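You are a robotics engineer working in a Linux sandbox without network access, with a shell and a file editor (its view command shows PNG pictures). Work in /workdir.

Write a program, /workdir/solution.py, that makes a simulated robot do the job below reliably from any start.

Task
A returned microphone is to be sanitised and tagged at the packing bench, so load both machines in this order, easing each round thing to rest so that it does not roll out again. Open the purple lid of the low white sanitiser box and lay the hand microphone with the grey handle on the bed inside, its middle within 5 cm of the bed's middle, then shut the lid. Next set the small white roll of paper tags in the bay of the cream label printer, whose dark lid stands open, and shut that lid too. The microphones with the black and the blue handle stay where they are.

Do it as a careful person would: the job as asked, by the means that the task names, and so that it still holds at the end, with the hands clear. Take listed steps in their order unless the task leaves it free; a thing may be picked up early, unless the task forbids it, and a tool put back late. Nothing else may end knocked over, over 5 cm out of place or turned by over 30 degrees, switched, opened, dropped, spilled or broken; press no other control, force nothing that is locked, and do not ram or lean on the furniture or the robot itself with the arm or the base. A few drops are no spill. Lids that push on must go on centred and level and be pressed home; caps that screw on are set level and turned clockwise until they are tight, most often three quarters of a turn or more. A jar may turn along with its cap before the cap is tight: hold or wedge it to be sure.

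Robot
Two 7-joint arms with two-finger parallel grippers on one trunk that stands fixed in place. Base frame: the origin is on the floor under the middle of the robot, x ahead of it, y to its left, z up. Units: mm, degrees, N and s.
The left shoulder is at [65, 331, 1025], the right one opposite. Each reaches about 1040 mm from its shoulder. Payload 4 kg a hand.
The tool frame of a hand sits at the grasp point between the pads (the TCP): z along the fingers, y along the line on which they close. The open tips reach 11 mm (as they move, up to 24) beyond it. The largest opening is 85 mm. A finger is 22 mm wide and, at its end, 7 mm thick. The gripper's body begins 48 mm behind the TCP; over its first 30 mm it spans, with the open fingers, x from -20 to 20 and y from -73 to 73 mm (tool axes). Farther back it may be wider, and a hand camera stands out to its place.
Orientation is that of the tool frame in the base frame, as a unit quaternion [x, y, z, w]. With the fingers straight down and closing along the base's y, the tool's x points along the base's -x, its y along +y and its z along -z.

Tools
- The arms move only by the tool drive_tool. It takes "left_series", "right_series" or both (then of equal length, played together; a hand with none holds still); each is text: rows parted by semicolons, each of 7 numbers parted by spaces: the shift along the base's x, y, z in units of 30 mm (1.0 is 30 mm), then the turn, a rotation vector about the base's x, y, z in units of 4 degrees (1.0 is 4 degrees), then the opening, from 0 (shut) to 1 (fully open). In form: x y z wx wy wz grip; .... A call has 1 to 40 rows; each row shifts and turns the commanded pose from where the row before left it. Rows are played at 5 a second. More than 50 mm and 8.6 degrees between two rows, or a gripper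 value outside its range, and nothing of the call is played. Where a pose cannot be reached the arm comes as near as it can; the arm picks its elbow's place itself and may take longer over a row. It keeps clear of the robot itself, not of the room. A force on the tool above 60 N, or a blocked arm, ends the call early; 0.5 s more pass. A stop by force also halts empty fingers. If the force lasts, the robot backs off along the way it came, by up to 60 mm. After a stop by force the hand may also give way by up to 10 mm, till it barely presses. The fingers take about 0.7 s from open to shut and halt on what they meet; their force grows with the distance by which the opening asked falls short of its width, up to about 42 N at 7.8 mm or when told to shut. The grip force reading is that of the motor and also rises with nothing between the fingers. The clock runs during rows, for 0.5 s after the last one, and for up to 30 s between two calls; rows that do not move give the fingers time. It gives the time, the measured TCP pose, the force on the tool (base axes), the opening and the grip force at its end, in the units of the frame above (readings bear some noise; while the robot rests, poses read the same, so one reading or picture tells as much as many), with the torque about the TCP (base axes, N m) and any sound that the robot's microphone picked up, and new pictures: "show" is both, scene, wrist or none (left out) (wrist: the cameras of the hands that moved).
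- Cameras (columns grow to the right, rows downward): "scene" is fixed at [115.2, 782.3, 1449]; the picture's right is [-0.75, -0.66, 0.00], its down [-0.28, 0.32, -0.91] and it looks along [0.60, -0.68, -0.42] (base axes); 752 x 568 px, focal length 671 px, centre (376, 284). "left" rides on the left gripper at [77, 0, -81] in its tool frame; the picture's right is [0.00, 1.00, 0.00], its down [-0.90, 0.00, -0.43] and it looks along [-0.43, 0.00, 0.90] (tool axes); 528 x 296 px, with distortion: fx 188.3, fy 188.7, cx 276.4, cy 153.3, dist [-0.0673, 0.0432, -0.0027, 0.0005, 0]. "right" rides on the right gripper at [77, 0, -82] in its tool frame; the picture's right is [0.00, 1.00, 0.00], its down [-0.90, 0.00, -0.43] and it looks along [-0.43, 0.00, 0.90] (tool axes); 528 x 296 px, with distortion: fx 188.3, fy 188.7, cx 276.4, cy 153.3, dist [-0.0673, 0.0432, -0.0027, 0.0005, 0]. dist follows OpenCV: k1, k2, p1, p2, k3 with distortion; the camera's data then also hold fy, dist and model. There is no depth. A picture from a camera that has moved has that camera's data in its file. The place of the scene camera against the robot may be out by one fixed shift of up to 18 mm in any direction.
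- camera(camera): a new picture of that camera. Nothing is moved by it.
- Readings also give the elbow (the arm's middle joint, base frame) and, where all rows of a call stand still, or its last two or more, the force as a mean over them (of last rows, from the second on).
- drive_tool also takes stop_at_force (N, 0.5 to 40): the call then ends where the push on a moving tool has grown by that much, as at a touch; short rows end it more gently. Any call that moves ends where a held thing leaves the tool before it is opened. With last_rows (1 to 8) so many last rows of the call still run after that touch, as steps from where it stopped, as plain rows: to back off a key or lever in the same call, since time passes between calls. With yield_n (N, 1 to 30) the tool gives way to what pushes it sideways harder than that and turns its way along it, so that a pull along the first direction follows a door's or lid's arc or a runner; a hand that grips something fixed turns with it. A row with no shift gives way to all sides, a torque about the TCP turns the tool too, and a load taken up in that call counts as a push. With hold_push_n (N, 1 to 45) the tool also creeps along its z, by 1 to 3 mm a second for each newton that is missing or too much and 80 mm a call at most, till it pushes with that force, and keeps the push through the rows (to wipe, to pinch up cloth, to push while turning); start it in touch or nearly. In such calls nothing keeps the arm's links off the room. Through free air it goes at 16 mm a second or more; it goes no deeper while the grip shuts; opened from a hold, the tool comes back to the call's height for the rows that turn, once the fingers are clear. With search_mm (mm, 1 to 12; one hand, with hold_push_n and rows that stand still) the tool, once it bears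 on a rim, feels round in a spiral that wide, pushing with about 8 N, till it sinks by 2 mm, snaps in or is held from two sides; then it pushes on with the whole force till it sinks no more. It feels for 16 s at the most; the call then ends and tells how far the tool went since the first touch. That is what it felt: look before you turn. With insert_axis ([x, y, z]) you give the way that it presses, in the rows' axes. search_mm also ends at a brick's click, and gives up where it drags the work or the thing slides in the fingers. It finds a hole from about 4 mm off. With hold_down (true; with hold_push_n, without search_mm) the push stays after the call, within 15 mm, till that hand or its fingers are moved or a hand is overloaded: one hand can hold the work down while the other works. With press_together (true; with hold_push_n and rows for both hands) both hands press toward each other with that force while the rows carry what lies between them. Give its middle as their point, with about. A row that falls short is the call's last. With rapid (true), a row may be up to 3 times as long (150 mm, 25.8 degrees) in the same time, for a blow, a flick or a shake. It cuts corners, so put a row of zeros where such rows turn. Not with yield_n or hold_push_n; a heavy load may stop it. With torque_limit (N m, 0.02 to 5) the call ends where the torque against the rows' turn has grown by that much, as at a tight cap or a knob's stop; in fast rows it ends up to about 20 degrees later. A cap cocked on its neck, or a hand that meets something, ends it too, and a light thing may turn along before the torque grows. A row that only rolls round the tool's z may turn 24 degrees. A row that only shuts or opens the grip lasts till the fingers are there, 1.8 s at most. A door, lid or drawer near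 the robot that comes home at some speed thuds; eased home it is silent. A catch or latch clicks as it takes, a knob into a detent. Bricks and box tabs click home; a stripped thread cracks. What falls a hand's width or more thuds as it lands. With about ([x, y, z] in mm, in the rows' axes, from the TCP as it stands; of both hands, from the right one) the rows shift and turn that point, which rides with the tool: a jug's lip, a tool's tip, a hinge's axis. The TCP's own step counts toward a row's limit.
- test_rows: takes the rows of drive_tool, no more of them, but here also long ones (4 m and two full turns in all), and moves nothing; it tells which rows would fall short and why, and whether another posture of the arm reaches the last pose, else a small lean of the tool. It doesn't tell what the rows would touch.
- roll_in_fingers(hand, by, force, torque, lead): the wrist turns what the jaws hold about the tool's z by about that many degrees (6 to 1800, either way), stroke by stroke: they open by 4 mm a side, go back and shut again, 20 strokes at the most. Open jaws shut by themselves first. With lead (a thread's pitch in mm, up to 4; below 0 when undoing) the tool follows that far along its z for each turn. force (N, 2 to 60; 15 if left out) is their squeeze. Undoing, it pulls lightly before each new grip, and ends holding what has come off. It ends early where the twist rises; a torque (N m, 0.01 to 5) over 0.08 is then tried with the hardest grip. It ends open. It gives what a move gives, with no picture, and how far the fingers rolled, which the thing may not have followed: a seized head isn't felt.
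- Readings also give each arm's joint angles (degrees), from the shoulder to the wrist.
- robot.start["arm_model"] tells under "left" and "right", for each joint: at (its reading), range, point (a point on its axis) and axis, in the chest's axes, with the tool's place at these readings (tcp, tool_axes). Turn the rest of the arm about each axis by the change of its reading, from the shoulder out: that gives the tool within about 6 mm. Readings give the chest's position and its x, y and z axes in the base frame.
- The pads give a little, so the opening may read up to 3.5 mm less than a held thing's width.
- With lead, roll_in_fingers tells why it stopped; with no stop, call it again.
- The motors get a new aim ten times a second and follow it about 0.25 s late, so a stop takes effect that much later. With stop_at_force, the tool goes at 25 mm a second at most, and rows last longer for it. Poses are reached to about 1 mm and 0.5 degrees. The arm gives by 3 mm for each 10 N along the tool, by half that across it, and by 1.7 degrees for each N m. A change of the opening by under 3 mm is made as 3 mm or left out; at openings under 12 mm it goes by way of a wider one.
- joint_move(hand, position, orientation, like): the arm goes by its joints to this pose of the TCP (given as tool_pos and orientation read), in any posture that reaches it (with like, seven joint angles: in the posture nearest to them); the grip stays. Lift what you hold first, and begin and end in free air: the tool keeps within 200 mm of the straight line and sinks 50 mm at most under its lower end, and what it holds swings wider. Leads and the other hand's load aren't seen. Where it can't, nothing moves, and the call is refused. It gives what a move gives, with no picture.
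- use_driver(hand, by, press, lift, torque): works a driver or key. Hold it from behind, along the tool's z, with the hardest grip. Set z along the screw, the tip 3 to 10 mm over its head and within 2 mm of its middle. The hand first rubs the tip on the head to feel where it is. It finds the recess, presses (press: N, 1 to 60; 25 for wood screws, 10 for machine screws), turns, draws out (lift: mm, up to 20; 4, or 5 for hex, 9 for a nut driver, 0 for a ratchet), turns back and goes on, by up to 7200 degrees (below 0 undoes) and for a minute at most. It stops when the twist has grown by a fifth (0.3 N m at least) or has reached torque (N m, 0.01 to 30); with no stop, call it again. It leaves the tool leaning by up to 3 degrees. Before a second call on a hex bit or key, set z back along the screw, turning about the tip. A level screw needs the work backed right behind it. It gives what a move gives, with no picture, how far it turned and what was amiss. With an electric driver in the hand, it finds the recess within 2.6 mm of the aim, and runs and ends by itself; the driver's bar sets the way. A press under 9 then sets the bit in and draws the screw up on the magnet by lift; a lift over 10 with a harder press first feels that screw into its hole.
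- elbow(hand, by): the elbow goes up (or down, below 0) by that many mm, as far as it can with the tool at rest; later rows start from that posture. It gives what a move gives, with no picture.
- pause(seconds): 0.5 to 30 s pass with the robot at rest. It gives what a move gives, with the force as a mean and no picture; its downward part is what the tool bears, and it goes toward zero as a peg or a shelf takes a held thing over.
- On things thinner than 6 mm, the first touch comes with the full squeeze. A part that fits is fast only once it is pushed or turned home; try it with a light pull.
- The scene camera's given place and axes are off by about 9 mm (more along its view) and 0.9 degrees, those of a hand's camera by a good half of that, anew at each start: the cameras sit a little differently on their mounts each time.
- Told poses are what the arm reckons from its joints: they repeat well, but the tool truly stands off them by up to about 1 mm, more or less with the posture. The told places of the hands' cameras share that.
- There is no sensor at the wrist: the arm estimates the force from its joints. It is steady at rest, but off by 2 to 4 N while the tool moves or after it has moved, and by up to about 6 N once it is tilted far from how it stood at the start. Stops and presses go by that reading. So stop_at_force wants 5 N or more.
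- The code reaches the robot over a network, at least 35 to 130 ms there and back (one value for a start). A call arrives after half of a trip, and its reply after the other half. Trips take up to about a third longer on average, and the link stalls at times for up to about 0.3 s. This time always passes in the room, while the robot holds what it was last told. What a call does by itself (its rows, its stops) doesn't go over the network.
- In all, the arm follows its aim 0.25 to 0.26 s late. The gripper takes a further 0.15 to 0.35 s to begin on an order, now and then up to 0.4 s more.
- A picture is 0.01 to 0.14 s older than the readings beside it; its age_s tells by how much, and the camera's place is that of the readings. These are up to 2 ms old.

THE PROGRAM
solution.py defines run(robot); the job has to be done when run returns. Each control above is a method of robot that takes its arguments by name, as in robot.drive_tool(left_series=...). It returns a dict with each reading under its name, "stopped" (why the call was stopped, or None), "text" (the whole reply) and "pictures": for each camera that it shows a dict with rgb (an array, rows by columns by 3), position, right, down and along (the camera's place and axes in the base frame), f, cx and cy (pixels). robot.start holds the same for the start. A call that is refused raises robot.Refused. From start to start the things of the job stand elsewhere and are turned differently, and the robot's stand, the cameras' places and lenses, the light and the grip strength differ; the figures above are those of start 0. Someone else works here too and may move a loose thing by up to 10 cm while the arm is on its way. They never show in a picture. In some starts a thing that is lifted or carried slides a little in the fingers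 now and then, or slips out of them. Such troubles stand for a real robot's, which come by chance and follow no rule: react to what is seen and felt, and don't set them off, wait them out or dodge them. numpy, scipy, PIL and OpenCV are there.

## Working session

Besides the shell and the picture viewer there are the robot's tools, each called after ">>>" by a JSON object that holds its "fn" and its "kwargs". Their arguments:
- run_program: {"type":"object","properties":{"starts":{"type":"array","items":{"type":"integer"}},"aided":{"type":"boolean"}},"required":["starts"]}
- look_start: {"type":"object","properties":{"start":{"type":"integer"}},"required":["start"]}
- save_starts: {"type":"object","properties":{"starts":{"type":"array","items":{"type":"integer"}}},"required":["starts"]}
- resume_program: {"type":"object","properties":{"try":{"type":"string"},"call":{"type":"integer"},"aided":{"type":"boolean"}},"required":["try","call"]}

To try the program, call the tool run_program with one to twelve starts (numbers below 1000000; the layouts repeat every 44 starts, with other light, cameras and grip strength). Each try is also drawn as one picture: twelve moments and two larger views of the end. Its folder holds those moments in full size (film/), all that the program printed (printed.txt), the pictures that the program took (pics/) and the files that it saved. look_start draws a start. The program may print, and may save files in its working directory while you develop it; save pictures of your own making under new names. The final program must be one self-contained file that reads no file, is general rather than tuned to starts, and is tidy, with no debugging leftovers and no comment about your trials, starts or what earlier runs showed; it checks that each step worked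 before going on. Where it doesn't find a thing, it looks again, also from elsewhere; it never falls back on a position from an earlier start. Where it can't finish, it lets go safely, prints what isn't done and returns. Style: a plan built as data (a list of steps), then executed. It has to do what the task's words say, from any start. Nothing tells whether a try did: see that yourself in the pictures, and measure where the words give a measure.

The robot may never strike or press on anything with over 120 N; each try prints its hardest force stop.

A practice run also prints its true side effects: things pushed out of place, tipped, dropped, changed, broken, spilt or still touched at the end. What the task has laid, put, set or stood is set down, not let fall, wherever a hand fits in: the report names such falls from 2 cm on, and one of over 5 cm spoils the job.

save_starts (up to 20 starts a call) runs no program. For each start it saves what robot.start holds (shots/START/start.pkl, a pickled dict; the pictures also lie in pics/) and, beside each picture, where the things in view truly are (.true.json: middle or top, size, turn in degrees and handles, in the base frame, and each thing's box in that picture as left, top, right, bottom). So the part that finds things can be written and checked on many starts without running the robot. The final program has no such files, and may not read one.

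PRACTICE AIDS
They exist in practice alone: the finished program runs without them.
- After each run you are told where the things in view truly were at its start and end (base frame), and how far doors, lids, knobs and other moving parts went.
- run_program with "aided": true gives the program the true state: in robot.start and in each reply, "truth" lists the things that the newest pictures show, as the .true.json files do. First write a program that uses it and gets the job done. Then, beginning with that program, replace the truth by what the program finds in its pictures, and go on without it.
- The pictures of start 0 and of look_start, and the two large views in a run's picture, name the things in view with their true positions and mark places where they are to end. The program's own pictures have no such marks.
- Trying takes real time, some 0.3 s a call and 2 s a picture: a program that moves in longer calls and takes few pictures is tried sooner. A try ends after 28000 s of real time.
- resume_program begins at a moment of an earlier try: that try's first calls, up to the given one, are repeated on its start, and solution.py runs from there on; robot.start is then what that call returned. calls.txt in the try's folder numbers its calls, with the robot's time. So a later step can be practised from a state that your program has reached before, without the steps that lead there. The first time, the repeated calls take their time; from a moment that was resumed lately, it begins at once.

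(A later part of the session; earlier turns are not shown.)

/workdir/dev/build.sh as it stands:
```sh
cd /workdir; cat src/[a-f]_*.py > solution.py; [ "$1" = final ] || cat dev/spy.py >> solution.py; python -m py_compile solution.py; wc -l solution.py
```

```bash
cd /workdir && sh dev/build.sh && wc -l solution.py src/* && cat src/a_base.py src/b_hand.py
```

```text
1041 solution.py
 1041 solution.py
  104 src/a_base.py
  165 src/b_hand.py
   61 src/c_picture.py
  129 src/d_fit.py
  178 src/e_models.py
  326 src/f_job.py
 2004 total
"""Load the microphone sanitiser, then the label printer, and shut both lids.

Everything is found by the hand cameras: the outline of a model is slid over the
bench, then fitted to the picture's edges.  The job is the list PLAN at the end of
the file; each step looks first, acts, and checks its result before the next starts.

Units are mm, degrees, N and s, in the robot's base frame unless said otherwise.
"""
from contextlib import suppress
from dataclasses import dataclass
from itertools import product
from typing import Callable, NamedTuple

import cv2
import numpy as np
from scipy.optimize import least_squares
from scipy.spatial.transform import Rotation

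BENCH = 880.0  # height of the bench top
X, Y, Z = np.eye(3)


class Trouble(Exception):
    """Something did not go as meant; the step may be tried again."""


class Slip(Trouble):
    """What the fingers held has left them."""


# ------------------------------------------------------------------ geometry

def turn(axis, angle):
    """The matrix of a turn about a unit axis."""
    return Rotation.from_rotvec(np.asarray(axis) * angle, degrees=True).as_matrix()


def turn_of(matrix):
    """The rotation vector of a matrix."""
    return Rotation.from_matrix(matrix).as_rotvec(degrees=True)


def unit(vector):
    return vector / np.maximum(np.linalg.norm(vector, axis=-1, keepdims=True), 1e-9)


def swing(start, end):
    """The rotation vector of the least turn from one unit vector to another."""
    return unit(np.cross(start, end)) * np.degrees(np.arccos(np.clip(start @ end, -1, 1)))


def wrap(angle):
    return (angle + 180) % 360 - 180


def bearing(vector):
    return np.degrees(np.arctan2(vector[1], vector[0]))


class Pose(NamedTuple):
    """A frame: its origin, and its axes as the columns of a matrix."""
    at: np.ndarray
    axes: np.ndarray

    def place(self, local):
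        return self.at + np.asarray(local) @ self.axes.T

    def local(self, point):
        return (np.asarray(point) - self.at) @ self.axes

    def carry(self, inner):
        """The base-frame pose of a frame that is given in this one."""
        return Pose(self.place(inner.at), self.axes @ inner.axes)

    def inverse(self):
        return Pose(-self.at @ self.axes, self.axes.T)

    def shifted(self, by):
        return Pose(self.at + by, self.axes)

    def at_height(self, z):
        return self.shifted((z - self.at[2]) * Z)

    def backed(self, distance):
        """A tool pose drawn back along its fingers."""
        return self.shifted(-distance * self.axes[:, 2])

    @property
    def yaw(self):
        return bearing(self.axes[:, 0])


def upright(x, y, z, yaw):
    return Pose(np.array([x, y, z], float), turn(Z, yaw))


def pointing(heading, tilt):
    """Tool axes with the fingers leant from straight down toward a heading, camera on top."""
    return turn(Z, heading) @ turn(Y, -tilt) @ np.diag([1.0, -1.0, -1.0])


def tool_pose(point, axes, local):
    """The tool pose that puts a point of the tool (local) on a point of the room."""
    return Pose(point - axes @ local, axes)


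# --------------------------------------------------------------------- hands

FULL_OPENING = 85.0
FINGER_HALF_WIDTH = 11.0
FINGER_THICKNESS = 7.0
CAMERA_AT = np.array([77.0, 0.0, -81.0])  # in the tool frame
WRIST_AT = np.array([0.0, 0.0, -310.0])
HAND_CORNERS = np.array([(x, side * y, z) for side in (1, -1) for xs, y, z in [
    ((-20, 20), 66, -48), ((-53, 97), 25, -70), ((-53, 97), 25, -105), ((-45, 45), 45, -150)] for x in xs])
NEAR, FAR = 320.0, 705.0  # easy distances of the wrist from the shoulder
FAST, CARRY, SLOW, CREEP = 150.0, 100.0, 50.0, 10.0  # mm/s


def fingertip(opening):
    """How far the fingertips reach beyond the tool point: they swing forward as they shut."""
    return np.sqrt(57.15 ** 2 - (opening / 2 - 4.9) ** 2) - 32.5


class Hand:
    """One arm: where it stands, where it was told to be, and its moves."""

    def __init__(self, robot, name):
        self.robot, self.name = robot, name
        self.side = 1 if name == "left" else -1
        joints = robot.start["arm_model"][name]["point"]
        self.shoulder = np.array(robot.start["chest position"]) + [*joints[0][:2], joints[1][2]]
        self.read(robot.start)
        self.aim, self.opening = self.pose, FULL_OPENING
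        self.mount = np.zeros(6)  # how the camera sits off its told place
        self.taken_at = None  # the pose in which a held thing was taken up

    def read(self, reply):
        self.pose = Pose(np.array(reply[f"{self.name}_tool_pos"], float),
                         Rotation.from_quat(reply[f"{self.name}_orientation"]).as_matrix())
        self.width = reply[f"{self.name}_width"]

    def strain(self, pose):
        """By how much a pose lies outside the arm's easy reach."""
        distance = np.linalg.norm(pose.place(WRIST_AT) - self.shoulder)
        return max(distance - FAR, NEAR - distance, 0.0)

    def eased(self, pose, pivot):
        """The pose, turned about a point by the least angle that brings it into easy reach."""
        arm, line = pose.place(WRIST_AT) - pivot, self.shoulder - pivot
        a, b = np.linalg.norm(arm), np.linalg.norm(line)
        wanted = np.clip(np.linalg.norm(arm - line), NEAR, FAR)
        now, then = np.degrees(np.arccos(np.clip(
            [arm @ line / (a * b), (a * a + b * b - wanted ** 2) / (2 * a * b)], -1, 1)))
        change = turn(unit(np.cross(arm, line)), now - then)
        return Pose(pivot + change @ (pose.at - pivot), change @ pose.axes)

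    def lean_and_roll(self, pose):
        """Tool axes as a lean from straight down and a roll that does not wind up the wrist."""
        lean = swing(-Z, pose.axes[:, 2])
        outward = bearing(pose.at - self.shoulder)
        heading = bearing(turn(lean, -1) @ pose.axes[:, 0])
        return np.append(lean[:2], outward + wrap(heading - outward))

    def path(self, poses, speed):
        """The poses, one for each row, on straight lines from the present aim through the given ones."""
        steps = [self.aim]
        for goal in poses:
            start = steps[-1]
            first, last = self.lean_and_roll(start), self.lean_and_roll(goal)
            count = max(np.linalg.norm(goal.at - start.at) * 5 / speed,
                        np.linalg.norm(last - first) / (7.0 if speed >= FAST else 5.0), 1)
            for part in np.linspace(0, 1, int(np.ceil(count)) + 1)[1:]:
                lean_x, lean_y, heading = first + part * (last - first)
                steps.append(Pose(start.at + part * (goal.at - start.at),
                                  turn([lean_x, lean_y, 0], 1) @ pointing(heading, 0)))
        return steps

    def series(self, steps):
        rows = [[*(b.at - a.at) / 30, *turn_of(b.axes @ a.axes.T) / 4, self.opening / FULL_OPENING]
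                for a, b in zip(steps, steps[1:])]
        return {f"{self.name}_series": "; ".join(" ".join(f"{v:.5f}" for v in row) for row in rows)}

    def call(self, control, **arguments):
        """Use a control of the robot; tell whether it ended at a touch that was asked for."""
        try:
            reply = control(**arguments)
        except self.robot.Refused as refusal:
            raise Trouble(f"the {self.name} arm refused a move: {refusal}") from refusal
        self.read(reply)
        stopped = reply["stopped"]
        if not stopped:
            return False
        self.aim = self.pose
        if "as much as was asked" in stopped:
            return True
        if "left the tool" in stopped:
            self.taken_at = None
            raise Slip(f"it slipped out of the {self.name} hand")
        raise Trouble(f"the {self.name} arm {stopped}")

    def move(self, *poses, speed=FAST, opening=None, touch=None):
        """Go through the poses.  With touch (N), stop at a contact and tell whether there was one."""
        if opening is not None:
            self.opening = float(np.clip(opening, 0, FULL_OPENING))
        steps = self.path(poses, speed)
        options = {} if touch is None else {"stop_at_force": touch}
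        for first in range(0, len(steps) - 1, 40):
            part = steps[first:first + 41]
            if self.call(self.robot.drive_tool, **self.series(part), **options):
                return True
            self.aim = part[-1]
        miss = np.linalg.norm(self.pose.at - self.aim.at)
        twist = np.linalg.norm(turn_of(self.pose.axes @ self.aim.axes.T))
        if miss > 2.5 or twist > 1.5:
            self.aim = self.pose
        if miss > 12 or twist > 6:
            raise Trouble(f"the {self.name} hand fell {miss:.0f} mm and {twist:.0f} degrees short")
        return False

    def grip(self, opening):
        self.move(self.aim, opening=opening)

    def let_go(self):
        """Open a little and back off along the fingers."""
        self.taken_at = None
        self.grip(self.width + 10)
        self.move(self.aim.backed(50), speed=SLOW)

    def rest_pose(self, outward=0.0):
        """High and near the trunk, the camera looking out over the bench."""
        out = turn(Z, self.side * outward) @ [360, -80 * self.side, 0]
        return Pose(self.shoulder * [1, 1, 0] + out + (BENCH + 320) * Z, pointing(self.side * outward, 55))

    def unwind(self):
        """Go to the rest pose by the joints, from near it, with the elbow up and the wrist straight."""
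        pose = self.rest_pose()
        like = [-self.side * float(bearing(pose.place(WRIST_AT) - self.shoulder)), 0, 0, 100, 0, 45, 0]
        self.call(self.robot.joint_move, hand=self.name, position=pose.at.tolist(), like=like,
                  orientation=Rotation.from_matrix(pose.axes).as_quat().tolist())
        self.aim = self.pose

    def withdraw(self):
        """After a trouble: set a held thing back where it was taken up, let go and come to rest."""
        if self.taken_at is not None:
            with suppress(Trouble):
                clear = self.aim.shifted(15 * Z)
                self.move(clear, self.taken_at.at_height(clear.at[2]), speed=SLOW)
            with suppress(Trouble):
                self.move(self.aim.at_height(BENCH), speed=CREEP, touch=6)
        with suppress(Trouble):
            if self.pose.at[2] < BENCH + 250:
                self.let_go()
        with suppress(Trouble):
            self.move(self.rest_pose())
        with suppress(Trouble):
            if np.linalg.norm(self.pose.at - self.rest_pose().at) < 100:
                self.unwind()

    def picture(self):
        shot = self.robot.camera(camera=self.name)["pictures"][self.name]
        return Picture(shot, self.pose, self.width, self.mount)

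    def look_at(self, target, distance, heading, tilt):
        """A picture with the target in its middle, from that distance."""
        sight = turn(Y, -25.5) @ Z
        pose = tool_pose(target, pointing(heading, tilt), CAMERA_AT + distance * sight)
        self.move(self.eased(pose, target), opening=FULL_OPENING)
        return self.picture()
```

```bash
cd /workdir && cat src/f_job.py
```

```text
# ------------------------------------------------------- the work at a machine

class View(NamedTuple):
    """A way to look at a point on a machine's middle line."""
    ahead: float  # x of the point in the machine's frame
    distance: float
    heading: float
    tilt: float


FRONT_VIEWS = [View(-105, 265, 0, 50), View(-105, 265, 0, 62)]
SIDE_VIEWS = [View(-135, 245, 70, 25), View(-135, 245, -70, 25)]
DECK_VIEWS = [View(-110, 240, 0, 30), FRONT_VIEWS[0], *SIDE_VIEWS]
BENCH_VIEWS = [View(-400, 300, 0, 25), View(-350, 270, 50, 25), View(-350, 270, -50, 25)]
OPEN, HALF_SHUT, SHUT = 97.0, 50.0, 2.5  # lid angles


class Station:
    """A machine as it was last seen, and the hand that works at it."""

    def __init__(self, machine, hands):
        self.machine, self.thing, self.hands = machine, machine.load, hands
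        self.floors = (0, machine.seat[2])
        self.hand = self.pose = self.angle = None
        self.tried = []  # holds on the load; one that has failed is less welcome the next time

    def note(self, values):
        self.pose, self.angle = upright(*values[:2], BENCH, values[2]), min(values[3], 100)

    def picture(self, view):
        target = self.pose.place([view.ahead, 0, 55])
        return self.hand.look_at(target, view.distance, self.pose.yaw + view.heading, view.tilt)

    def get_ready(self):
        for hand in self.hands:
            hand.unwind()

    def leave(self):
        self.hand.move(self.hand.rest_pose())

    # ---- finding the machine

    def survey(self):
        """The machine's rough place, from the hands at rest; they turn outward if they do not see it."""
        places = grid(upright(0, 0, BENCH, 0), (-300, 1300), (-1300, 1300), [0], range(-48, 49, 8), 12)
        places = places[np.abs(np.hypot(*places.T[:2]) - 950) < 300]
        places[:, 3] += bearing(places.T)
        for outward in (0, 45, 20, -20):
            found = []
            for hand in self.hands:
                hand.move(hand.rest_pose(outward), opening=FULL_OPENING)
                found.append(self.machine.spot(hand.picture(), places, self.machine.found_at))
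            share, values = max(found, key=lambda entry: entry[0])
            if share > 0.6:
                return values
        raise Trouble(f"the {self.machine.name} is nowhere in view")

    def respot(self, picture):
        """Look for the machine afresh, all round the place where it was seen."""
        places = grid(self.pose, (-120, 121), (-120, 121), [0], range(-24, 25, 6), 10)
        return self.machine.spot(picture, places, self.angle)[1]

    def locate(self):
        """Find the machine, then fix its place and the camera's mount from three sides."""
        self.note(self.survey())
        seat = self.pose.place(self.machine.seat)
        self.hand = min(self.hands, key=lambda hand: np.linalg.norm(seat - hand.shoulder))
        pictures = [self.picture(FRONT_VIEWS[0])]
        values = self.respot(pictures[0])
        self.note(values)
        pictures += [self.picture(view) for view in SIDE_VIEWS]

        def shape(trial):
            for picture in pictures:
                picture.correct(trial[4:])
            return self.machine.shape(trial)

        values = fit(shape, [*values, *self.hand.mount], [10, 10, 3, 3, 3, 3, 6, 0.3, 0.3, 0.3],
                     pictures, (14, 10, 6, 4, 3, 2))
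        if min(support(shape(values), picture).mean() for picture in pictures) < 0.5:
            raise Trouble(f"the views of the {self.machine.name} do not agree")
        self.note(values)
        self.hand.mount = values[4:]

    def look(self):
        """See where the machine stands now and how far its lid is open.  Gives the picture."""
        for view in FRONT_VIEWS:
            picture = self.picture(view)
            share, values = self.machine.measure(picture, [*self.pose.at[:2], self.pose.yaw])
            if share < 0.6:
                share, values = self.machine.measure(picture, self.respot(picture))
            if share >= 0.6:
                self.note(values)
                return picture
        raise Trouble(f"the {self.machine.name} and its lid cannot be made out")

    # ---- the lid

    def at_lid(self, angle, out, up, tilts, local):
        """The tool pose that puts a point of the tool on a point given from the lid's upper front edge."""
        machine = self.machine
        point = machine.lid_frame(self.pose, angle).place([-machine.depth - out, 0, machine.height + up])
        poses = (tool_pose(point, pointing(self.pose.yaw, tilt), local) for tilt in tilts)
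        return self.hand.eased(min(poses, key=self.hand.strain), point)

    def open_lid(self):
        """Raise the lid with the shut fingertips under its tab."""
        self.look()
        if self.angle > OPEN - 7:
            return
        arc = [self.at_lid(angle, 15.5, -13, [50], (fingertip(0) - 5) * Z)
               for angle in np.linspace(self.angle - 9, OPEN, 27)]
        self.hand.move(arc[0].backed(50), opening=0)
        self.hand.move(*arc, speed=SLOW, touch=12)
        self.hand.move(self.hand.aim.backed(70), speed=CARRY)
        self.look()
        if self.angle < OPEN - 7:
            raise Trouble(f"the lid stands at {self.angle:.0f} degrees")

    def pull_lid(self):
        """Pinch the tab by its edges and draw the lid half way down."""
        arc = [self.at_lid(angle, 15, -3, range(45, 71), (fingertip(44) - 10) * Z)
               for angle in np.linspace(self.angle, HALF_SHUT, 13)]
        self.hand.move(arc[0].backed(45), opening=62)
        if not self.hand.move(arc[0], speed=SLOW, touch=10):
            self.hand.grip(40)
            with suppress(Slip):  # the tab turns between the pads and may slide out on the way
                self.hand.move(*arc[1:], speed=SLOW)
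            self.hand.grip(62)
        self.hand.move(self.hand.aim.backed(50), speed=CARRY)

    def push_lid(self):
        """Ease the lid home with the shut fingertips on its top."""
        tip = np.array([-FINGER_HALF_WIDTH, 0, fingertip(0)])
        arc = [self.at_lid(angle, -5, 0, [35], tip) for angle in (*np.linspace(self.angle + 12, 8, 12), 4, -4)]
        self.hand.move(arc[0].shifted(30 * Z), arc[0], speed=CARRY, opening=0)
        for poses, speed in (arc[1:-2], SLOW), (arc[-2:-1], CREEP), (arc[-1:], CREEP / 5):
            if self.hand.move(*poses, speed=speed, touch=10):
                break
        self.hand.move(self.hand.aim.backed(50), speed=CARRY)

    def shut_lid(self):
        self.look()
        for _ in range(4):
            if self.angle > HALF_SHUT + 8:
                self.pull_lid()
            else:
                self.push_lid()
            stray = self.thing.sight(self.look(), self.pose, (-260, 0), (-200, 201), self.floors)
            if stray is not None and np.linalg.norm(stray.at - self.seats()[0].at) > 45:
                raise Trouble(f"the {self.thing.name} has left its seat")
            if self.angle < SHUT:
                return
        raise Trouble(f"the lid stands at {self.angle:.0f} degrees")

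    # ---- the load

    def seats(self):
        """The poses in which the load may rest in the machine."""
        middle = self.machine.seat + self.thing.rest * Z
        return [self.pose.carry(upright(*middle, yaw)) for yaw in self.machine.seatings]

    def misfit(self, pose, goal):
        """The turn that brings the load's axis from one pose into line with another."""
        return swing(pose.axes @ self.thing.axis, goal.axes @ self.thing.axis)

    def is_seated(self, pose):
        distance, angle = self.machine.leeway
        return any(np.linalg.norm(pose.at - seat.at) < distance and np.linalg.norm(self.misfit(pose, seat)) < angle
                   for seat in self.seats())

    def search(self, views):
        """The load's pose, and the picture that shows it."""
        for view in views:
            picture = self.picture(view)
            pose = self.thing.sight(picture, self.pose, (view.ahead - 150, view.ahead + 200), (-320, 321), self.floors)
            if pose is not None:
                return pose, picture
        raise Trouble(f"the {self.thing.name} is nowhere in view")

    def awkwardness(self, tool, lying, rise):
        """A cost for holding the lying load so, and raising it: for reach, the floor and the open lid."""
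        half = self.thing.width / 2 + FINGER_THICKNESS
        tips = tool.place(list(product((-FINGER_HALF_WIDTH, FINGER_HALF_WIDTH), (-half, half),
                                       [fingertip(self.thing.width)])))
        too_deep = lying.at[2] - self.thing.rest + 1.5 - tips[:, 2].min()
        corners = self.machine.lid_frame(self.pose, self.angle).local(tool.place(HAND_CORNERS))
        in_lid = corners[corners[:, 0] > -self.machine.depth - 50, 2].max(initial=-99) + 18
        winding = abs(wrap(tool.yaw - bearing(tool.at - self.hand.shoulder)))
        lean = np.degrees(np.arccos(min(-tool.axes[2, 2], 1)))
        strain = max(self.hand.strain(tool), self.hand.strain(tool.shifted(rise * Z)))
        return (0.6 * strain + 10 * max(too_deep, 0) + max(in_lid, 0)
                + 0.02 * winding + 0.2 * max(winding - 110, 0) + 0.1 * lean)

    def clutter(self, tool, lying, picture, wood):
        """A cost for fingers that come down on something other than bare bench."""
        ys = self.thing.width / 2 + np.array([12, 18, 26])
        spots = tool.place(list(product((-13, 0, 13), [*ys, *-ys], [fingertip(self.thing.width)])))
        spots[:, 2] = lying.at[2]
        return 3 * np.sum(np.linalg.norm(picture.tones(spots)[:, 1:] - wood[1:], axis=1) > 0.25)

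    def choose_grip(self, lying, picture):
        """The easiest way to take the load up and set it down: the tool in its frame, the tool at the seat, the seat."""
        wood = np.median(picture.tones(grid(lying, (-150, 150), (-150, 150), [0], [0], 10)[:, :3]), axis=0)
        spins = [Pose(np.zeros(3), turn(self.thing.axis, angle)) for angle in self.thing.spins]
        seats, ways = self.seats(), []
        for cost, grip in self.thing.grips:
            holds = [spin.carry(grip) for spin in spins]
            takes = [(self.awkwardness(lying.carry(hold), lying, 75)
                      + self.clutter(lying.carry(hold), lying, picture, wood)
                      + 2 * sum(np.trace(old.axes.T @ hold.axes) > 2.97 for old in self.tried), hold) for hold in holds]
            puts = [(self.awkwardness(seat.carry(hold), seat, 10), seat.carry(hold), seat)
                    for seat in seats for hold in holds]
            take, put = (min(options, key=lambda option: option[0]) for options in (takes, puts))
            ways.append((cost + take[0] + put[0], take[1], *put[1:]))
        return min(ways, key=lambda way: way[0])[1:]

    def follow(self, lying):
        """Where the load lies now, and whether it has stayed where it was."""
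        seen = self.thing.follow(self.hand.picture(), lying, self.floors)
        if seen is None:
            raise Trouble(f"the {self.thing.name} is no longer where it was seen")
        return seen, np.linalg.norm(seen.at - lying.at) + np.linalg.norm(self.misfit(seen, lying)) / 2 < 5

    def take(self, lying, hold):
        """Come down round the load, looking on the way, and grip it.  Gives its pose."""
        hand, width = self.hand, self.thing.width
        hand.move(lying.carry(hold).backed(75).shifted(self.pose.axes @ [-50, 0, 50]))
        for _ in range(5):
            hand.move(lying.carry(hold).backed(75), speed=CARRY, opening=width + 19)
            lying, still = self.follow(lying)
            if not still:
                continue
            grasp = lying.carry(hold)
            hand.move(grasp.backed(50), grasp, speed=SLOW, touch=10)
            if np.linalg.norm(hand.pose.at - grasp.at) > 6:
                raise Trouble("the fingers met something on the way down")
            lying, still = self.follow(lying)
            if still:
                hand.grip(width - 12)
                if not -6 < hand.width - width < 5:
                    raise Trouble(f"the fingers shut to {hand.width:.0f} mm")
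                hand.taken_at = hand.pose
                return lying
            hand.move(hand.aim.backed(75), speed=SLOW)
        raise Trouble(f"the {self.thing.name} does not lie still")

    def put(self, lying, release, seat):
        """Carry the load over its seat, see how it sits in the fingers, and lower it till it rests."""
        hand = self.hand
        held = hand.pose.inverse().carry(lying)
        over = release.shifted(33 * Z)
        hand.move(hand.aim.shifted(max(seat.at[2] + 33 - lying.at[2], 30) * Z), speed=SLOW)
        hand.move(over.shifted(-60 * self.pose.axes[:, 0]), over, speed=CARRY)
        seen = self.thing.follow(hand.picture(), hand.pose.carry(held), ())
        if seen is not None:
            held = hand.pose.inverse().carry(seen)
        axes = turn(self.misfit(release.carry(held), seat), 1) @ release.axes
        foot = tool_pose(seat.at, axes, held.place(-self.thing.rest * Z))  # it rolls back onto the side it lay on
        release = foot.at_height(tool_pose(seat.at, axes, held.at).at[2])
        hand.move(release.shifted(28 * Z), release.shifted(18 * Z), speed=SLOW, touch=10)
        hand.move(release.shifted(-15 * Z), speed=CREEP, touch=5)
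        if hand.pose.at[2] > release.at[2] + 14:
            raise Trouble(f"the {self.thing.name} met something above its seat")
        hand.let_go()

    def load(self):
        """Bring the load from wherever it lies to its seat."""
        lying, picture = self.search(BENCH_VIEWS[:1] + DECK_VIEWS + BENCH_VIEWS[1:])
        if self.is_seated(lying):
            return
        hold, release, seat = self.choose_grip(lying, picture)
        self.tried.append(hold)
        self.put(self.take(lying, hold), release, seat)
        if not self.is_seated(self.search(DECK_VIEWS)[0]):
            raise Trouble(f"the {self.thing.name} does not lie in its seat")


# -------------------------------------------------------------------- the plan

class Step(NamedTuple):
    words: str
    machine: Machine
    action: Callable
    tries: int = 3
    back: int = 0  # how many earlier steps are done again after a failure


PLAN = [
    Step("raise the hands to look", SANITISER, Station.get_ready),
    Step("find the sanitiser", SANITISER, Station.locate),
    Step("open the sanitiser's lid", SANITISER, Station.open_lid),
    Step("lay the grey microphone on the bed", SANITISER, Station.load, tries=9),
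    Step("shut the sanitiser's lid", SANITISER, Station.shut_lid, back=2),
    Step("draw the hand clear of the sanitiser", SANITISER, Station.leave),
    Step("find the printer", PRINTER, Station.locate),
    Step("see that the printer's lid is open", PRINTER, Station.open_lid),
    Step("set the tag roll in the bay", PRINTER, Station.load, tries=9),
    Step("shut the printer's lid", PRINTER, Station.shut_lid, back=2),
    Step("draw the hand clear of the printer", PRINTER, Station.leave),
]


def run(robot):
    hands = [Hand(robot, "left"), Hand(robot, "right")]
    stations = {machine: Station(machine, hands) for machine in (SANITISER, PRINTER)}
    tries_left = [step.tries for step in PLAN]
    index = 0
    while index < len(PLAN):
        step = PLAN[index]
        try:
            step.action(stations[step.machine])
        except Trouble as trouble:
            print(f"Could not {step.words}: {trouble}.")
            for hand in hands:
                hand.withdraw()
            tries_left[index] -= 1
            if not tries_left[index]:
                print("Not done: " + "; ".join(step.words for step in PLAN[index:]) + ".")
                return
            index -= step.back
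        else:
            index += 1
    print("Both machines are loaded and shut.")
```

```bash
cd /workdir && cat src/c_picture.py src/d_fit.py src/e_models.py
```

```text
# ------------------------------------------------------------------ pictures

TONES = np.array([[1, 1, 1], [8, 0, -8], [-4, 8, -4]]).T / 6  # from red, green, blue to brightness and two hues


class Picture:
    """A hand camera's picture, freed of the lens's distortion."""

    def __init__(self, shot, tool, opening, mount):
        self.lens = np.array([[shot["f"], 0, shot["cx"]], [0, shot["fy"], shot["cy"]], [0, 0, 1]])
        self.told = Pose(np.array(shot["position"], float),
                         np.array([shot["right"], shot["down"], shot["along"]], float).T)
        self.tool = tool
        self.correct(mount)
        rgb = np.asarray(shot["rgb"], np.float32)
        maps = cv2.initUndistortRectifyMap(self.lens, np.array(shot["dist"], float), None, self.lens,
                                           rgb.shape[1::-1], cv2.CV_32FC1)
        self.rgb = cv2.remap(rgb, *maps, cv2.INTER_CUBIC, borderMode=cv2.BORDER_REPLICATE).clip(0, 255)
        self.rgb = cv2.GaussianBlur(self.rgb, (0, 0), 0.6) + 12
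        hidden = 1 - cv2.remap(np.ones(rgb.shape[:2], np.uint8), *maps, cv2.INTER_NEAREST)
        for outline in self.fingers(opening):
            cv2.fillConvexPoly(hidden, cv2.convexHull(outline.round().astype(np.int32)), 1)
        self.rgb[hidden > 0] = np.nan

    def fingers(self, opening):
        """The pixels of the corners of the blocks that the two fingers fill."""
        half, tip = opening / 2, fingertip(opening)
        sections = [(12, half - 1, half + 8, tip + 1), (13, half - 1, half + 13, tip - 34),
                    (15, half - 1, half + 32, tip - 44), (20, half / 2, 62, -60)]
        for side, block in product((1, -1), zip(sections, sections[1:])):
            corners = [[x, side * y, z] for wide, *ys, z in block for x in (-wide, wide) for y in ys]
            yield self.pixels(self.tool.place(corners))

    def correct(self, mount):
        """Allow for the way the camera truly sits: a shift and a turn in its own axes."""
        self.eye = self.told.carry(Pose(mount[:3], turn(mount[3:], 1)))

    def pixels(self, points):
        seen = self.eye.local(points) @ self.lens.T
        return seen[..., :2] / np.maximum(seen[..., 2:], 1.0)

    def shows(self, points):
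        pixels = self.pixels(points)
        return ((pixels > 0) & (pixels < self.rgb.shape[1::-1])).all(axis=-1)

    def scale(self, point):
        """Pixels to the millimetre at that point."""
        return self.lens[0, 0] / np.linalg.norm(point - self.eye.at)

    def colours(self, pixels):
        """The colours at these pixels; NaN outside the picture and behind the fingers."""
        grid = np.asarray(pixels, np.float32).reshape(len(pixels), -1, 2)
        found = cv2.remap(self.rgb, grid, None, cv2.INTER_LINEAR, borderValue=(np.nan,) * 3)
        return found.reshape(*pixels.shape[:-1], 3)

    def tones(self, points):
        """Brightness and hues at those of the points that can be seen."""
        tones = np.log(self.colours(self.pixels(np.asarray(points)))) @ TONES
        return tones[~np.isnan(tones[:, 0])]


# ------------------------------------------------- finding shapes in pictures

def contrast(change, step):
    """How much a change of colour counts as an edge.  step weighs red, green, blue and a change of any kind."""
    return (change * step[..., :3]).sum(axis=-1) + step[..., 3] * np.linalg.norm(change @ TONES, axis=-1)


class Part(NamedTuple):
    """A convex piece of a thing.  In a list of parts, later ones hide earlier ones."""
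    corners: np.ndarray
    step: np.ndarray  # how red, green and blue change from the part to what is around it

    def posed(self, pose):
        return Part(pose.place(self.corners), self.step)


def block(xs, ys, zs, step):
    return Part(np.array(list(product(xs, ys, zs)), float), np.array(step))


def turned(profile, step):
    """A round part about the z axis, from pairs of height and radius."""
    angles = np.radians(np.arange(0, 360, 15))
    corners = [[r * np.cos(a), r * np.sin(a), z] for z, r in profile for a in angles]
    return Part(np.array(corners), np.array(step))


class Outline:
    """Points spread along the visible outlines of parts, as a projection shows them."""

    def __init__(self, parts, project, spacing):
        flats = [project(part.corners).astype(np.float32) for part in parts]
        hulls = [cv2.convexHull(flat, returnPoints=False)[:, 0] for flat in flats]
        rows, first = [], 0
        for index, (flat, hull) in enumerate(zip(flats, hulls)):
            sides = flat[np.roll(hull, -1)] - flat[hull]
            lengths = np.linalg.norm(sides, axis=1)
            ends = np.cumsum(lengths)
            count = int(np.clip(ends[-1] / spacing, 12, 60))
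            for way in (np.arange(count) + 0.5) * ends[-1] / count:
                k = np.searchsorted(ends, way)
                share = 1 - (ends[k] - way) / lengths[k]
                point = (flat[hull[k]] + share * sides[k]).tolist()
                if all(cv2.pointPolygonTest(over[rim], point, True) < -spacing / 3
                       for over, rim in zip(flats[index + 1:], hulls[index + 1:])):
                    rows.append((index, first + hull[k], first + hull[(k + 1) % len(hull)], share,
                                 sides[k] @ [[0, -1], [1, 0]] / lengths[k]))
            first += len(flat)
        self.part, self.start, self.end, self.share, self.outward = map(np.array, zip(*rows))
        self.step = np.array([part.step for part in parts])[self.part]

    def points(self, parts):
        corners = np.vstack([part.corners for part in parts])
        return corners[self.start] + self.share[:, None] * (corners[self.end] - corners[self.start])

    def edges(self, picture, parts, reach):
        """For each point: its pixel, how far outward the best edge lies, and that edge's strength."""
        pixels = picture.pixels(self.points(parts))
        offsets = np.arange(-reach - 1.5, reach + 1.6, 0.5)
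        line = pixels[:, None] + offsets[:, None] * self.outward[:, None]
        aside = self.outward[:, None, ::-1] * [1, -1]
        colours = sum(picture.colours(line + k * aside) for k in (-1, 0, 1))
        colours /= colours[:, len(offsets) // 2 - 4:len(offsets) // 2 + 5].mean(axis=1, keepdims=True)
        slope = contrast(colours[:, 4:] - colours[:, :-4], self.step[:, None])
        before, here, after, offsets = slope[:, :-2], slope[:, 1:-1], slope[:, 2:], offsets[3:-3]
        peaks = np.where((here > before) & (here >= after) & (here > 0), here, 0)
        best = np.argmax(np.sqrt(peaks) * np.exp(-(offsets / reach) ** 2 / 1.5), axis=1)
        before, here, after, peak = (a[np.arange(len(best)), best] for a in (before, here, after, peaks))
        fine = np.where(peak > 0, (after - before) / np.maximum(2 * here - before - after, 1e-6) / 4, 0)
        return pixels, offsets[best] + fine, np.where(np.isnan(colours[:, len(offsets) // 2, 0]), np.nan, peak)


def scan(picture, parts, places, blur, count):
    """The best few places (rows of x, y, z, yaw) for an upright thing whose outline is known to within blur."""
    outline = Outline(parts, lambda p: p[:, :2] * (1 + p[:, 2:] / 2000), 2.5 * blur)
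    across = np.pad(outline.outward, ((0, 0), (0, 1))) * blur
    pairs = outline.points(parts)[:, None] + np.stack([-across, across], axis=1)
    places, scores = places[picture.shows(places[:, :3])], []
    for some in np.array_split(places, len(places) // 4000 + 1):
        axes = Rotation.from_euler("z", some[:, 3:], degrees=True).as_matrix()
        points = some[:, None, :3] + pairs.reshape(-1, 3) @ axes.transpose(0, 2, 1)
        colours = np.log(picture.colours(picture.pixels(points)))
        inside, outside = colours[:, ::2], colours[:, 1::2]
        edged = np.tanh(contrast(outside - inside, outline.step) / 0.25)
        patchy = np.tanh(np.linalg.norm(np.diff(inside, axis=1) @ TONES, axis=-1) / 0.25)
        edged[:, 1:] -= patchy * outline.step[1:, 3]
        scores.append(np.nan_to_num(edged).mean(axis=1))
    scores, found = np.concatenate(scores), []
    for _ in range(count):
        found.append(places[np.argmax(scores)])
        scores[(np.abs(places - found[-1]) < [4 * blur, 4 * blur, 15, 90]).all(axis=1)] = -1
    return found


def fit(shape, values, spread, pictures, reaches):
    """Adjust the values till the outline of shape(values) lies on the pictures' edges.

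    spread says how far each value may be off.
    """
    guess, values = np.array(values, float), np.array(values, float)
    for reach in reaches:
        parts, matches = shape(values), []
        for picture in pictures:
            outline = Outline(parts, picture.pixels, 4)
            pixels, offsets, strength = outline.edges(picture, parts, reach)
            strength = np.nan_to_num(strength)
            matches.append((picture, outline, pixels + offsets[:, None] * outline.outward,
                            strength / (strength + 0.08)))

        def misses(trial):
            moved = shape(trial)
            gaps = np.concatenate([weight * ((picture.pixels(outline.points(moved)) - edges) * outline.outward).sum(1)
                                   for picture, outline, edges, weight in matches])
            soft = np.sign(gaps) * np.sqrt(np.log1p((gaps * 4 / reach) ** 2))
            return np.append(soft, (trial - guess) / spread)

        values = least_squares(misses, values, method="lm", x_scale=spread, max_nfev=8 * (len(values) + 1)).x
    return values


def support(parts, picture):
    """For each part, the share of its visible outline that lies on an edge (0 if little of it shows)."""
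    outline = Outline(parts, picture.pixels, 4)
    leeway = max(1.2, 1.6 * picture.scale(parts[0].corners.mean(axis=0)))
    _, offsets, strength = outline.edges(picture, parts, np.ceil(leeway) + 1)
    good, seen = (np.abs(offsets) < leeway) & (strength > 0.05 * (1 + outline.step[:, 3])), ~np.isnan(strength)
    return np.bincount(outline.part, good, len(parts)) / np.maximum(np.bincount(outline.part, seen, len(parts)), 8)


# -------------------------------------------------------- models of the things

DARK = (0.6, 0.6, 0.6, 0.0)
PALE = (0.0, -0.4, -0.9, 0.0)
PURPLE = (0.55, 0.8, 0.0, 0.0)
GREEN = (0.8, 0.25, 0.55, 0.0)
GREY = (0.55, 0.0, -0.55, 1.0)
BROWN = (0.0, 0.5, 0.9, 0.0)


def grid(frame, xs, ys, heights, yaws, step):
    """Rows of x, y, z and yaw over a patch that is given in a level frame."""
    rows = np.array(np.meshgrid(np.arange(*xs, step), np.arange(*ys, step), heights, yaws), float).reshape(4, -1).T
    return np.column_stack([frame.place(rows[:, :3]), rows[:, 3] + frame.yaw])


@dataclass(frozen=True, eq=False)
class Thing:
    """A loose round thing.  Its frame is at its middle, and level when it lies flat."""
    name: str
    parts: list
    mask: list  # the parts by which it is first looked for
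    rest: float  # height of its middle over what it lies on
    axis: np.ndarray  # about which it is round
    yaws: range  # the ways in which it can lie that look different
    wobble: tuple  # how far it may be turned about its own axes from a first guess
    width: float  # between the pads
    grips: list  # pairs of a cost and a tool pose in its frame
    spins: range  # turns of a grip about its axis
    is_wanted: Callable  # tells it from its like, given a picture and a pose

    def fitted(self, picture, guess, spread):
        def posed(values):
            return guess.carry(Pose(values[:3], turn(values[3:], 1)))

        def shape(values):
            pose = posed(values)
            return [part.posed(pose) for part in self.parts]

        reach = np.clip(spread[0] * picture.scale(guess.at), 4, 20).round()
        values = fit(shape, np.zeros(6), np.array(spread, float), [picture], (reach, reach // 2 + 2, 3, 2))
        return support(shape(values), picture), posed(values)

    def settle(self, picture, guess, floors):
        """The support for the best pose near a guess, and that pose: flat on one of the floors if that fits."""
        shares, pose = self.fitted(picture, guess, (8, 8, 8, *self.wobble))
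        for height in BENCH + self.rest + np.array(floors):
            if abs(pose.at[2] - height) < 12:
                level = upright(*pose.at[:2], height, pose.yaw)
                flat = self.fitted(picture, level, (6, 6, 0.01, 0.01, 0.01, self.wobble[2]))
                if flat[0].mean() > shares.mean() - 0.1:
                    return flat
        return shares, pose

    def sight(self, picture, frame, xs, ys, floors):
        """Its pose if it lies in that patch, at about the height of one of the floors; else None."""
        places = grid(frame, xs, ys, np.add(floors, self.rest), self.yaws, 6)
        found = [self.settle(picture, upright(*row), floors) for row in scan(picture, self.mask, places, 6, 16)]
        found = [(shares.mean(), pose) for shares, pose in found
                 if shares.mean() > 0.67 and self.is_wanted(picture, pose)]
        return max(found, key=lambda entry: entry[0])[1] if found else None

    def follow(self, picture, guess, floors):
        """Its pose in a close view, where part of it may be hidden; None if it is not near the guess."""
        shares, pose = self.settle(picture, guess, floors)
        return pose if shares.max() > 0.6 and np.linalg.norm(pose.at - guess.at) < 25 else None


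def has_grey_handle(picture, pose):
    """The grey handle is nearly as light as the head and of much the same hue."""
    handle, head = (picture.tones(pose.place(list(product(np.linspace(*span, 6), ys, [z]))))
                    for span, ys, z in [((-60, 20), range(-6, 7, 3), 8), ((46, 66), range(-10, 11, 5), 17)])
    if min(len(handle), len(head)) < 10:
        return False
    change = handle - np.median(head, axis=0)
    return np.quantile(change[:, 0], 0.2) > -0.33 and -0.22 < np.median(change[:, 1]) < -0.02


def microphone_grips():
    """Across the handle, best next to the head and with the fingertips well past its axis."""
    for heading, lean, back, depth in product((180, 0), range(0, 41, 8), (0, 20, 40), (15, 13, 11, 9, 6)):
        slant = np.radians(lean)
        along = 26 - back - FINGER_HALF_WIDTH / np.cos(slant) - 16 * np.tan(slant)
        cost = 15 - depth + back / 4 + (heading == 0)
        yield cost, tool_pose(along * X, pointing(heading, lean), (fingertip(31) - depth) * Z)


def roll_grips():
    """Across the roll, with the fingertips high enough to clear the rim of the bay."""
    for tilt in range(20, 51, 3):
        slant = np.radians(tilt)
        depth = (13 - FINGER_HALF_WIDTH * np.sin(slant)) / np.cos(slant)
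        yield 0, tool_pose(7 * Z, pointing(0, tilt), (fingertip(62) - depth) * Z)


LYING = Pose(np.zeros(3), turn(Y, 86.2))  # the microphone rests on its head and its tail
HANDLE = turned([(-77.2, 10.1), (31, 15.7)], GREY).posed(LYING)
HEAD = turned([(30, 17.4), (38, 22.6), (70.8, 22.6), (76.7, 16)], GREY).posed(LYING)
MICROPHONE = Thing(
    "grey microphone", parts=[HANDLE, HEAD], mask=[HANDLE, HEAD],
    rest=22, axis=X, yaws=range(0, 360, 10), wobble=(0.01, 4, 8),
    width=31, grips=list(microphone_grips()), spins=range(-36, 37, 4), is_wanted=has_grey_handle)

FACE = turned([(15, 30.6)], GREY)
CORE = [turned([(15, 11.9)], BROWN), turned([(15, 8.9)], -np.array(BROWN))]
ROLL = Thing(
    "tag roll", parts=[FACE, *CORE], mask=[FACE],
    rest=15, axis=Z, yaws=range(1), wobble=(5, 5, 0.01),
    width=61.5, grips=list(roll_grips()), spins=range(0, 360, 10), is_wanted=lambda picture, pose: True)


@dataclass(frozen=True, eq=False)
class Machine:
    """A box with a hinged lid.  Its frame lies on the bench under the hinge, x away from its front."""
    name: str
    body: list  # the deck and what is on it
    lid: list  # shell and tab, about the hinge
    hinge: float  # height of the hinge
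    depth: float  # of the lid, from the hinge to its front face
    height: float  # of the lid
    found_at: float  # the lid's angle before the job
    load: Thing
    seat: np.ndarray  # middle of the place where the load rests
    seatings: tuple  # the yaws at which the load may lie there
    leeway: tuple  # how far it may lie off the seat, in mm and in degrees

    def lid_frame(self, pose, angle):
        return pose.carry(Pose(self.hinge * Z, turn(Y, angle)))

    def shape(self, values):
        """Its parts, given x, y, yaw and the lid's angle."""
        pose = upright(*values[:2], BENCH, values[2])
        frame = self.lid_frame(pose, values[3])
        return [part.posed(pose) for part in self.body] + [part.posed(frame) for part in self.lid]

    def spot(self, picture, places, angle):
        """The support for the likeliest of the places, and x, y, yaw and the lid's angle there."""
        found = []
        mask = [part.posed(upright(0, 0, -BENCH, 0)) for part in self.shape([0, 0, 0, angle])]
        for x, y, _, yaw in scan(picture, mask, places, 8, 4):
            values = fit(self.shape, [x, y, yaw, angle], [10, 10, 5, 2], [picture], (5, 3, 2))
            found.append((support(self.shape(values), picture).mean(), values))
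        return max(found, key=lambda entry: entry[0])

    def measure(self, picture, values):
        """Refine a known place and find the lid's angle afresh; with the support for deck and lid."""
        found = []
        for angle in range(0, 101, 3):
            trial = fit(self.shape, [*values[:3], angle], [3, 3, 1, 3], [picture], (5, 3, 2))
            *body, shell, tab = support(self.shape(trial), picture)
            found.append((min(np.median(body) + 0.3, shell + 0.3 * tab), trial))
        return max(found, key=lambda entry: entry[0])


SANITISER = Machine(
    "sanitiser",
    body=[block((-209.5, 8.5), (-138.5, 138.5), (37.7, 39), PALE),
          block((-189.7, -169), (12.4, 67), (40, 42), DARK),  # display
          block((-183, -163), (-82.5, -57), (40, 43.7), PURPLE),  # start key
          block((-190, -159.5), (99.5, 118.5), (40, 44.5), DARK)],  # power switch
    lid=[block((-119.5, -1), (-123.7, 123.7), (-1.8, 59.4), PURPLE),
         block((-140, -120), (-21.5, 21.5), (57, 59.2), DARK)],
    hinge=44, depth=120, height=60, found_at=0,
    load=MICROPHONE, seat=np.array([-60.0, 0, 40]), seatings=(90, -90), leeway=(28, 15))

PRINTER = Machine(
    "printer",
    body=[block((-209.7, 7.5), (-78.8, 78.8), (57.8, 58.5), PALE),
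          block((-153.7, -135), (-30, 30), (60, 60.5), DARK),  # display
          block((-187, -169), (-34, -6), (60, 62.8), GREEN),  # print key
          block((-184.3, -154.3), (44.5, 64.5), (60, 62.5), DARK),  # power switch
          block((-89.3, -10), (-39.6, 39.6), (60, 66.3), DARK)],  # bay
    lid=[block((-98.8, -1.3), (-54.1, 54.1), (-2, 40.3), DARK),
         block((-118.3, -99.8), (-21.4, 21.4), (35.3, 40.5), DARK)],
    hinge=64, depth=100, height=41, found_at=100,
    load=ROLL, seat=np.array([-50.0, 0, 62]), seatings=(0,), leeway=(7, 6))
```

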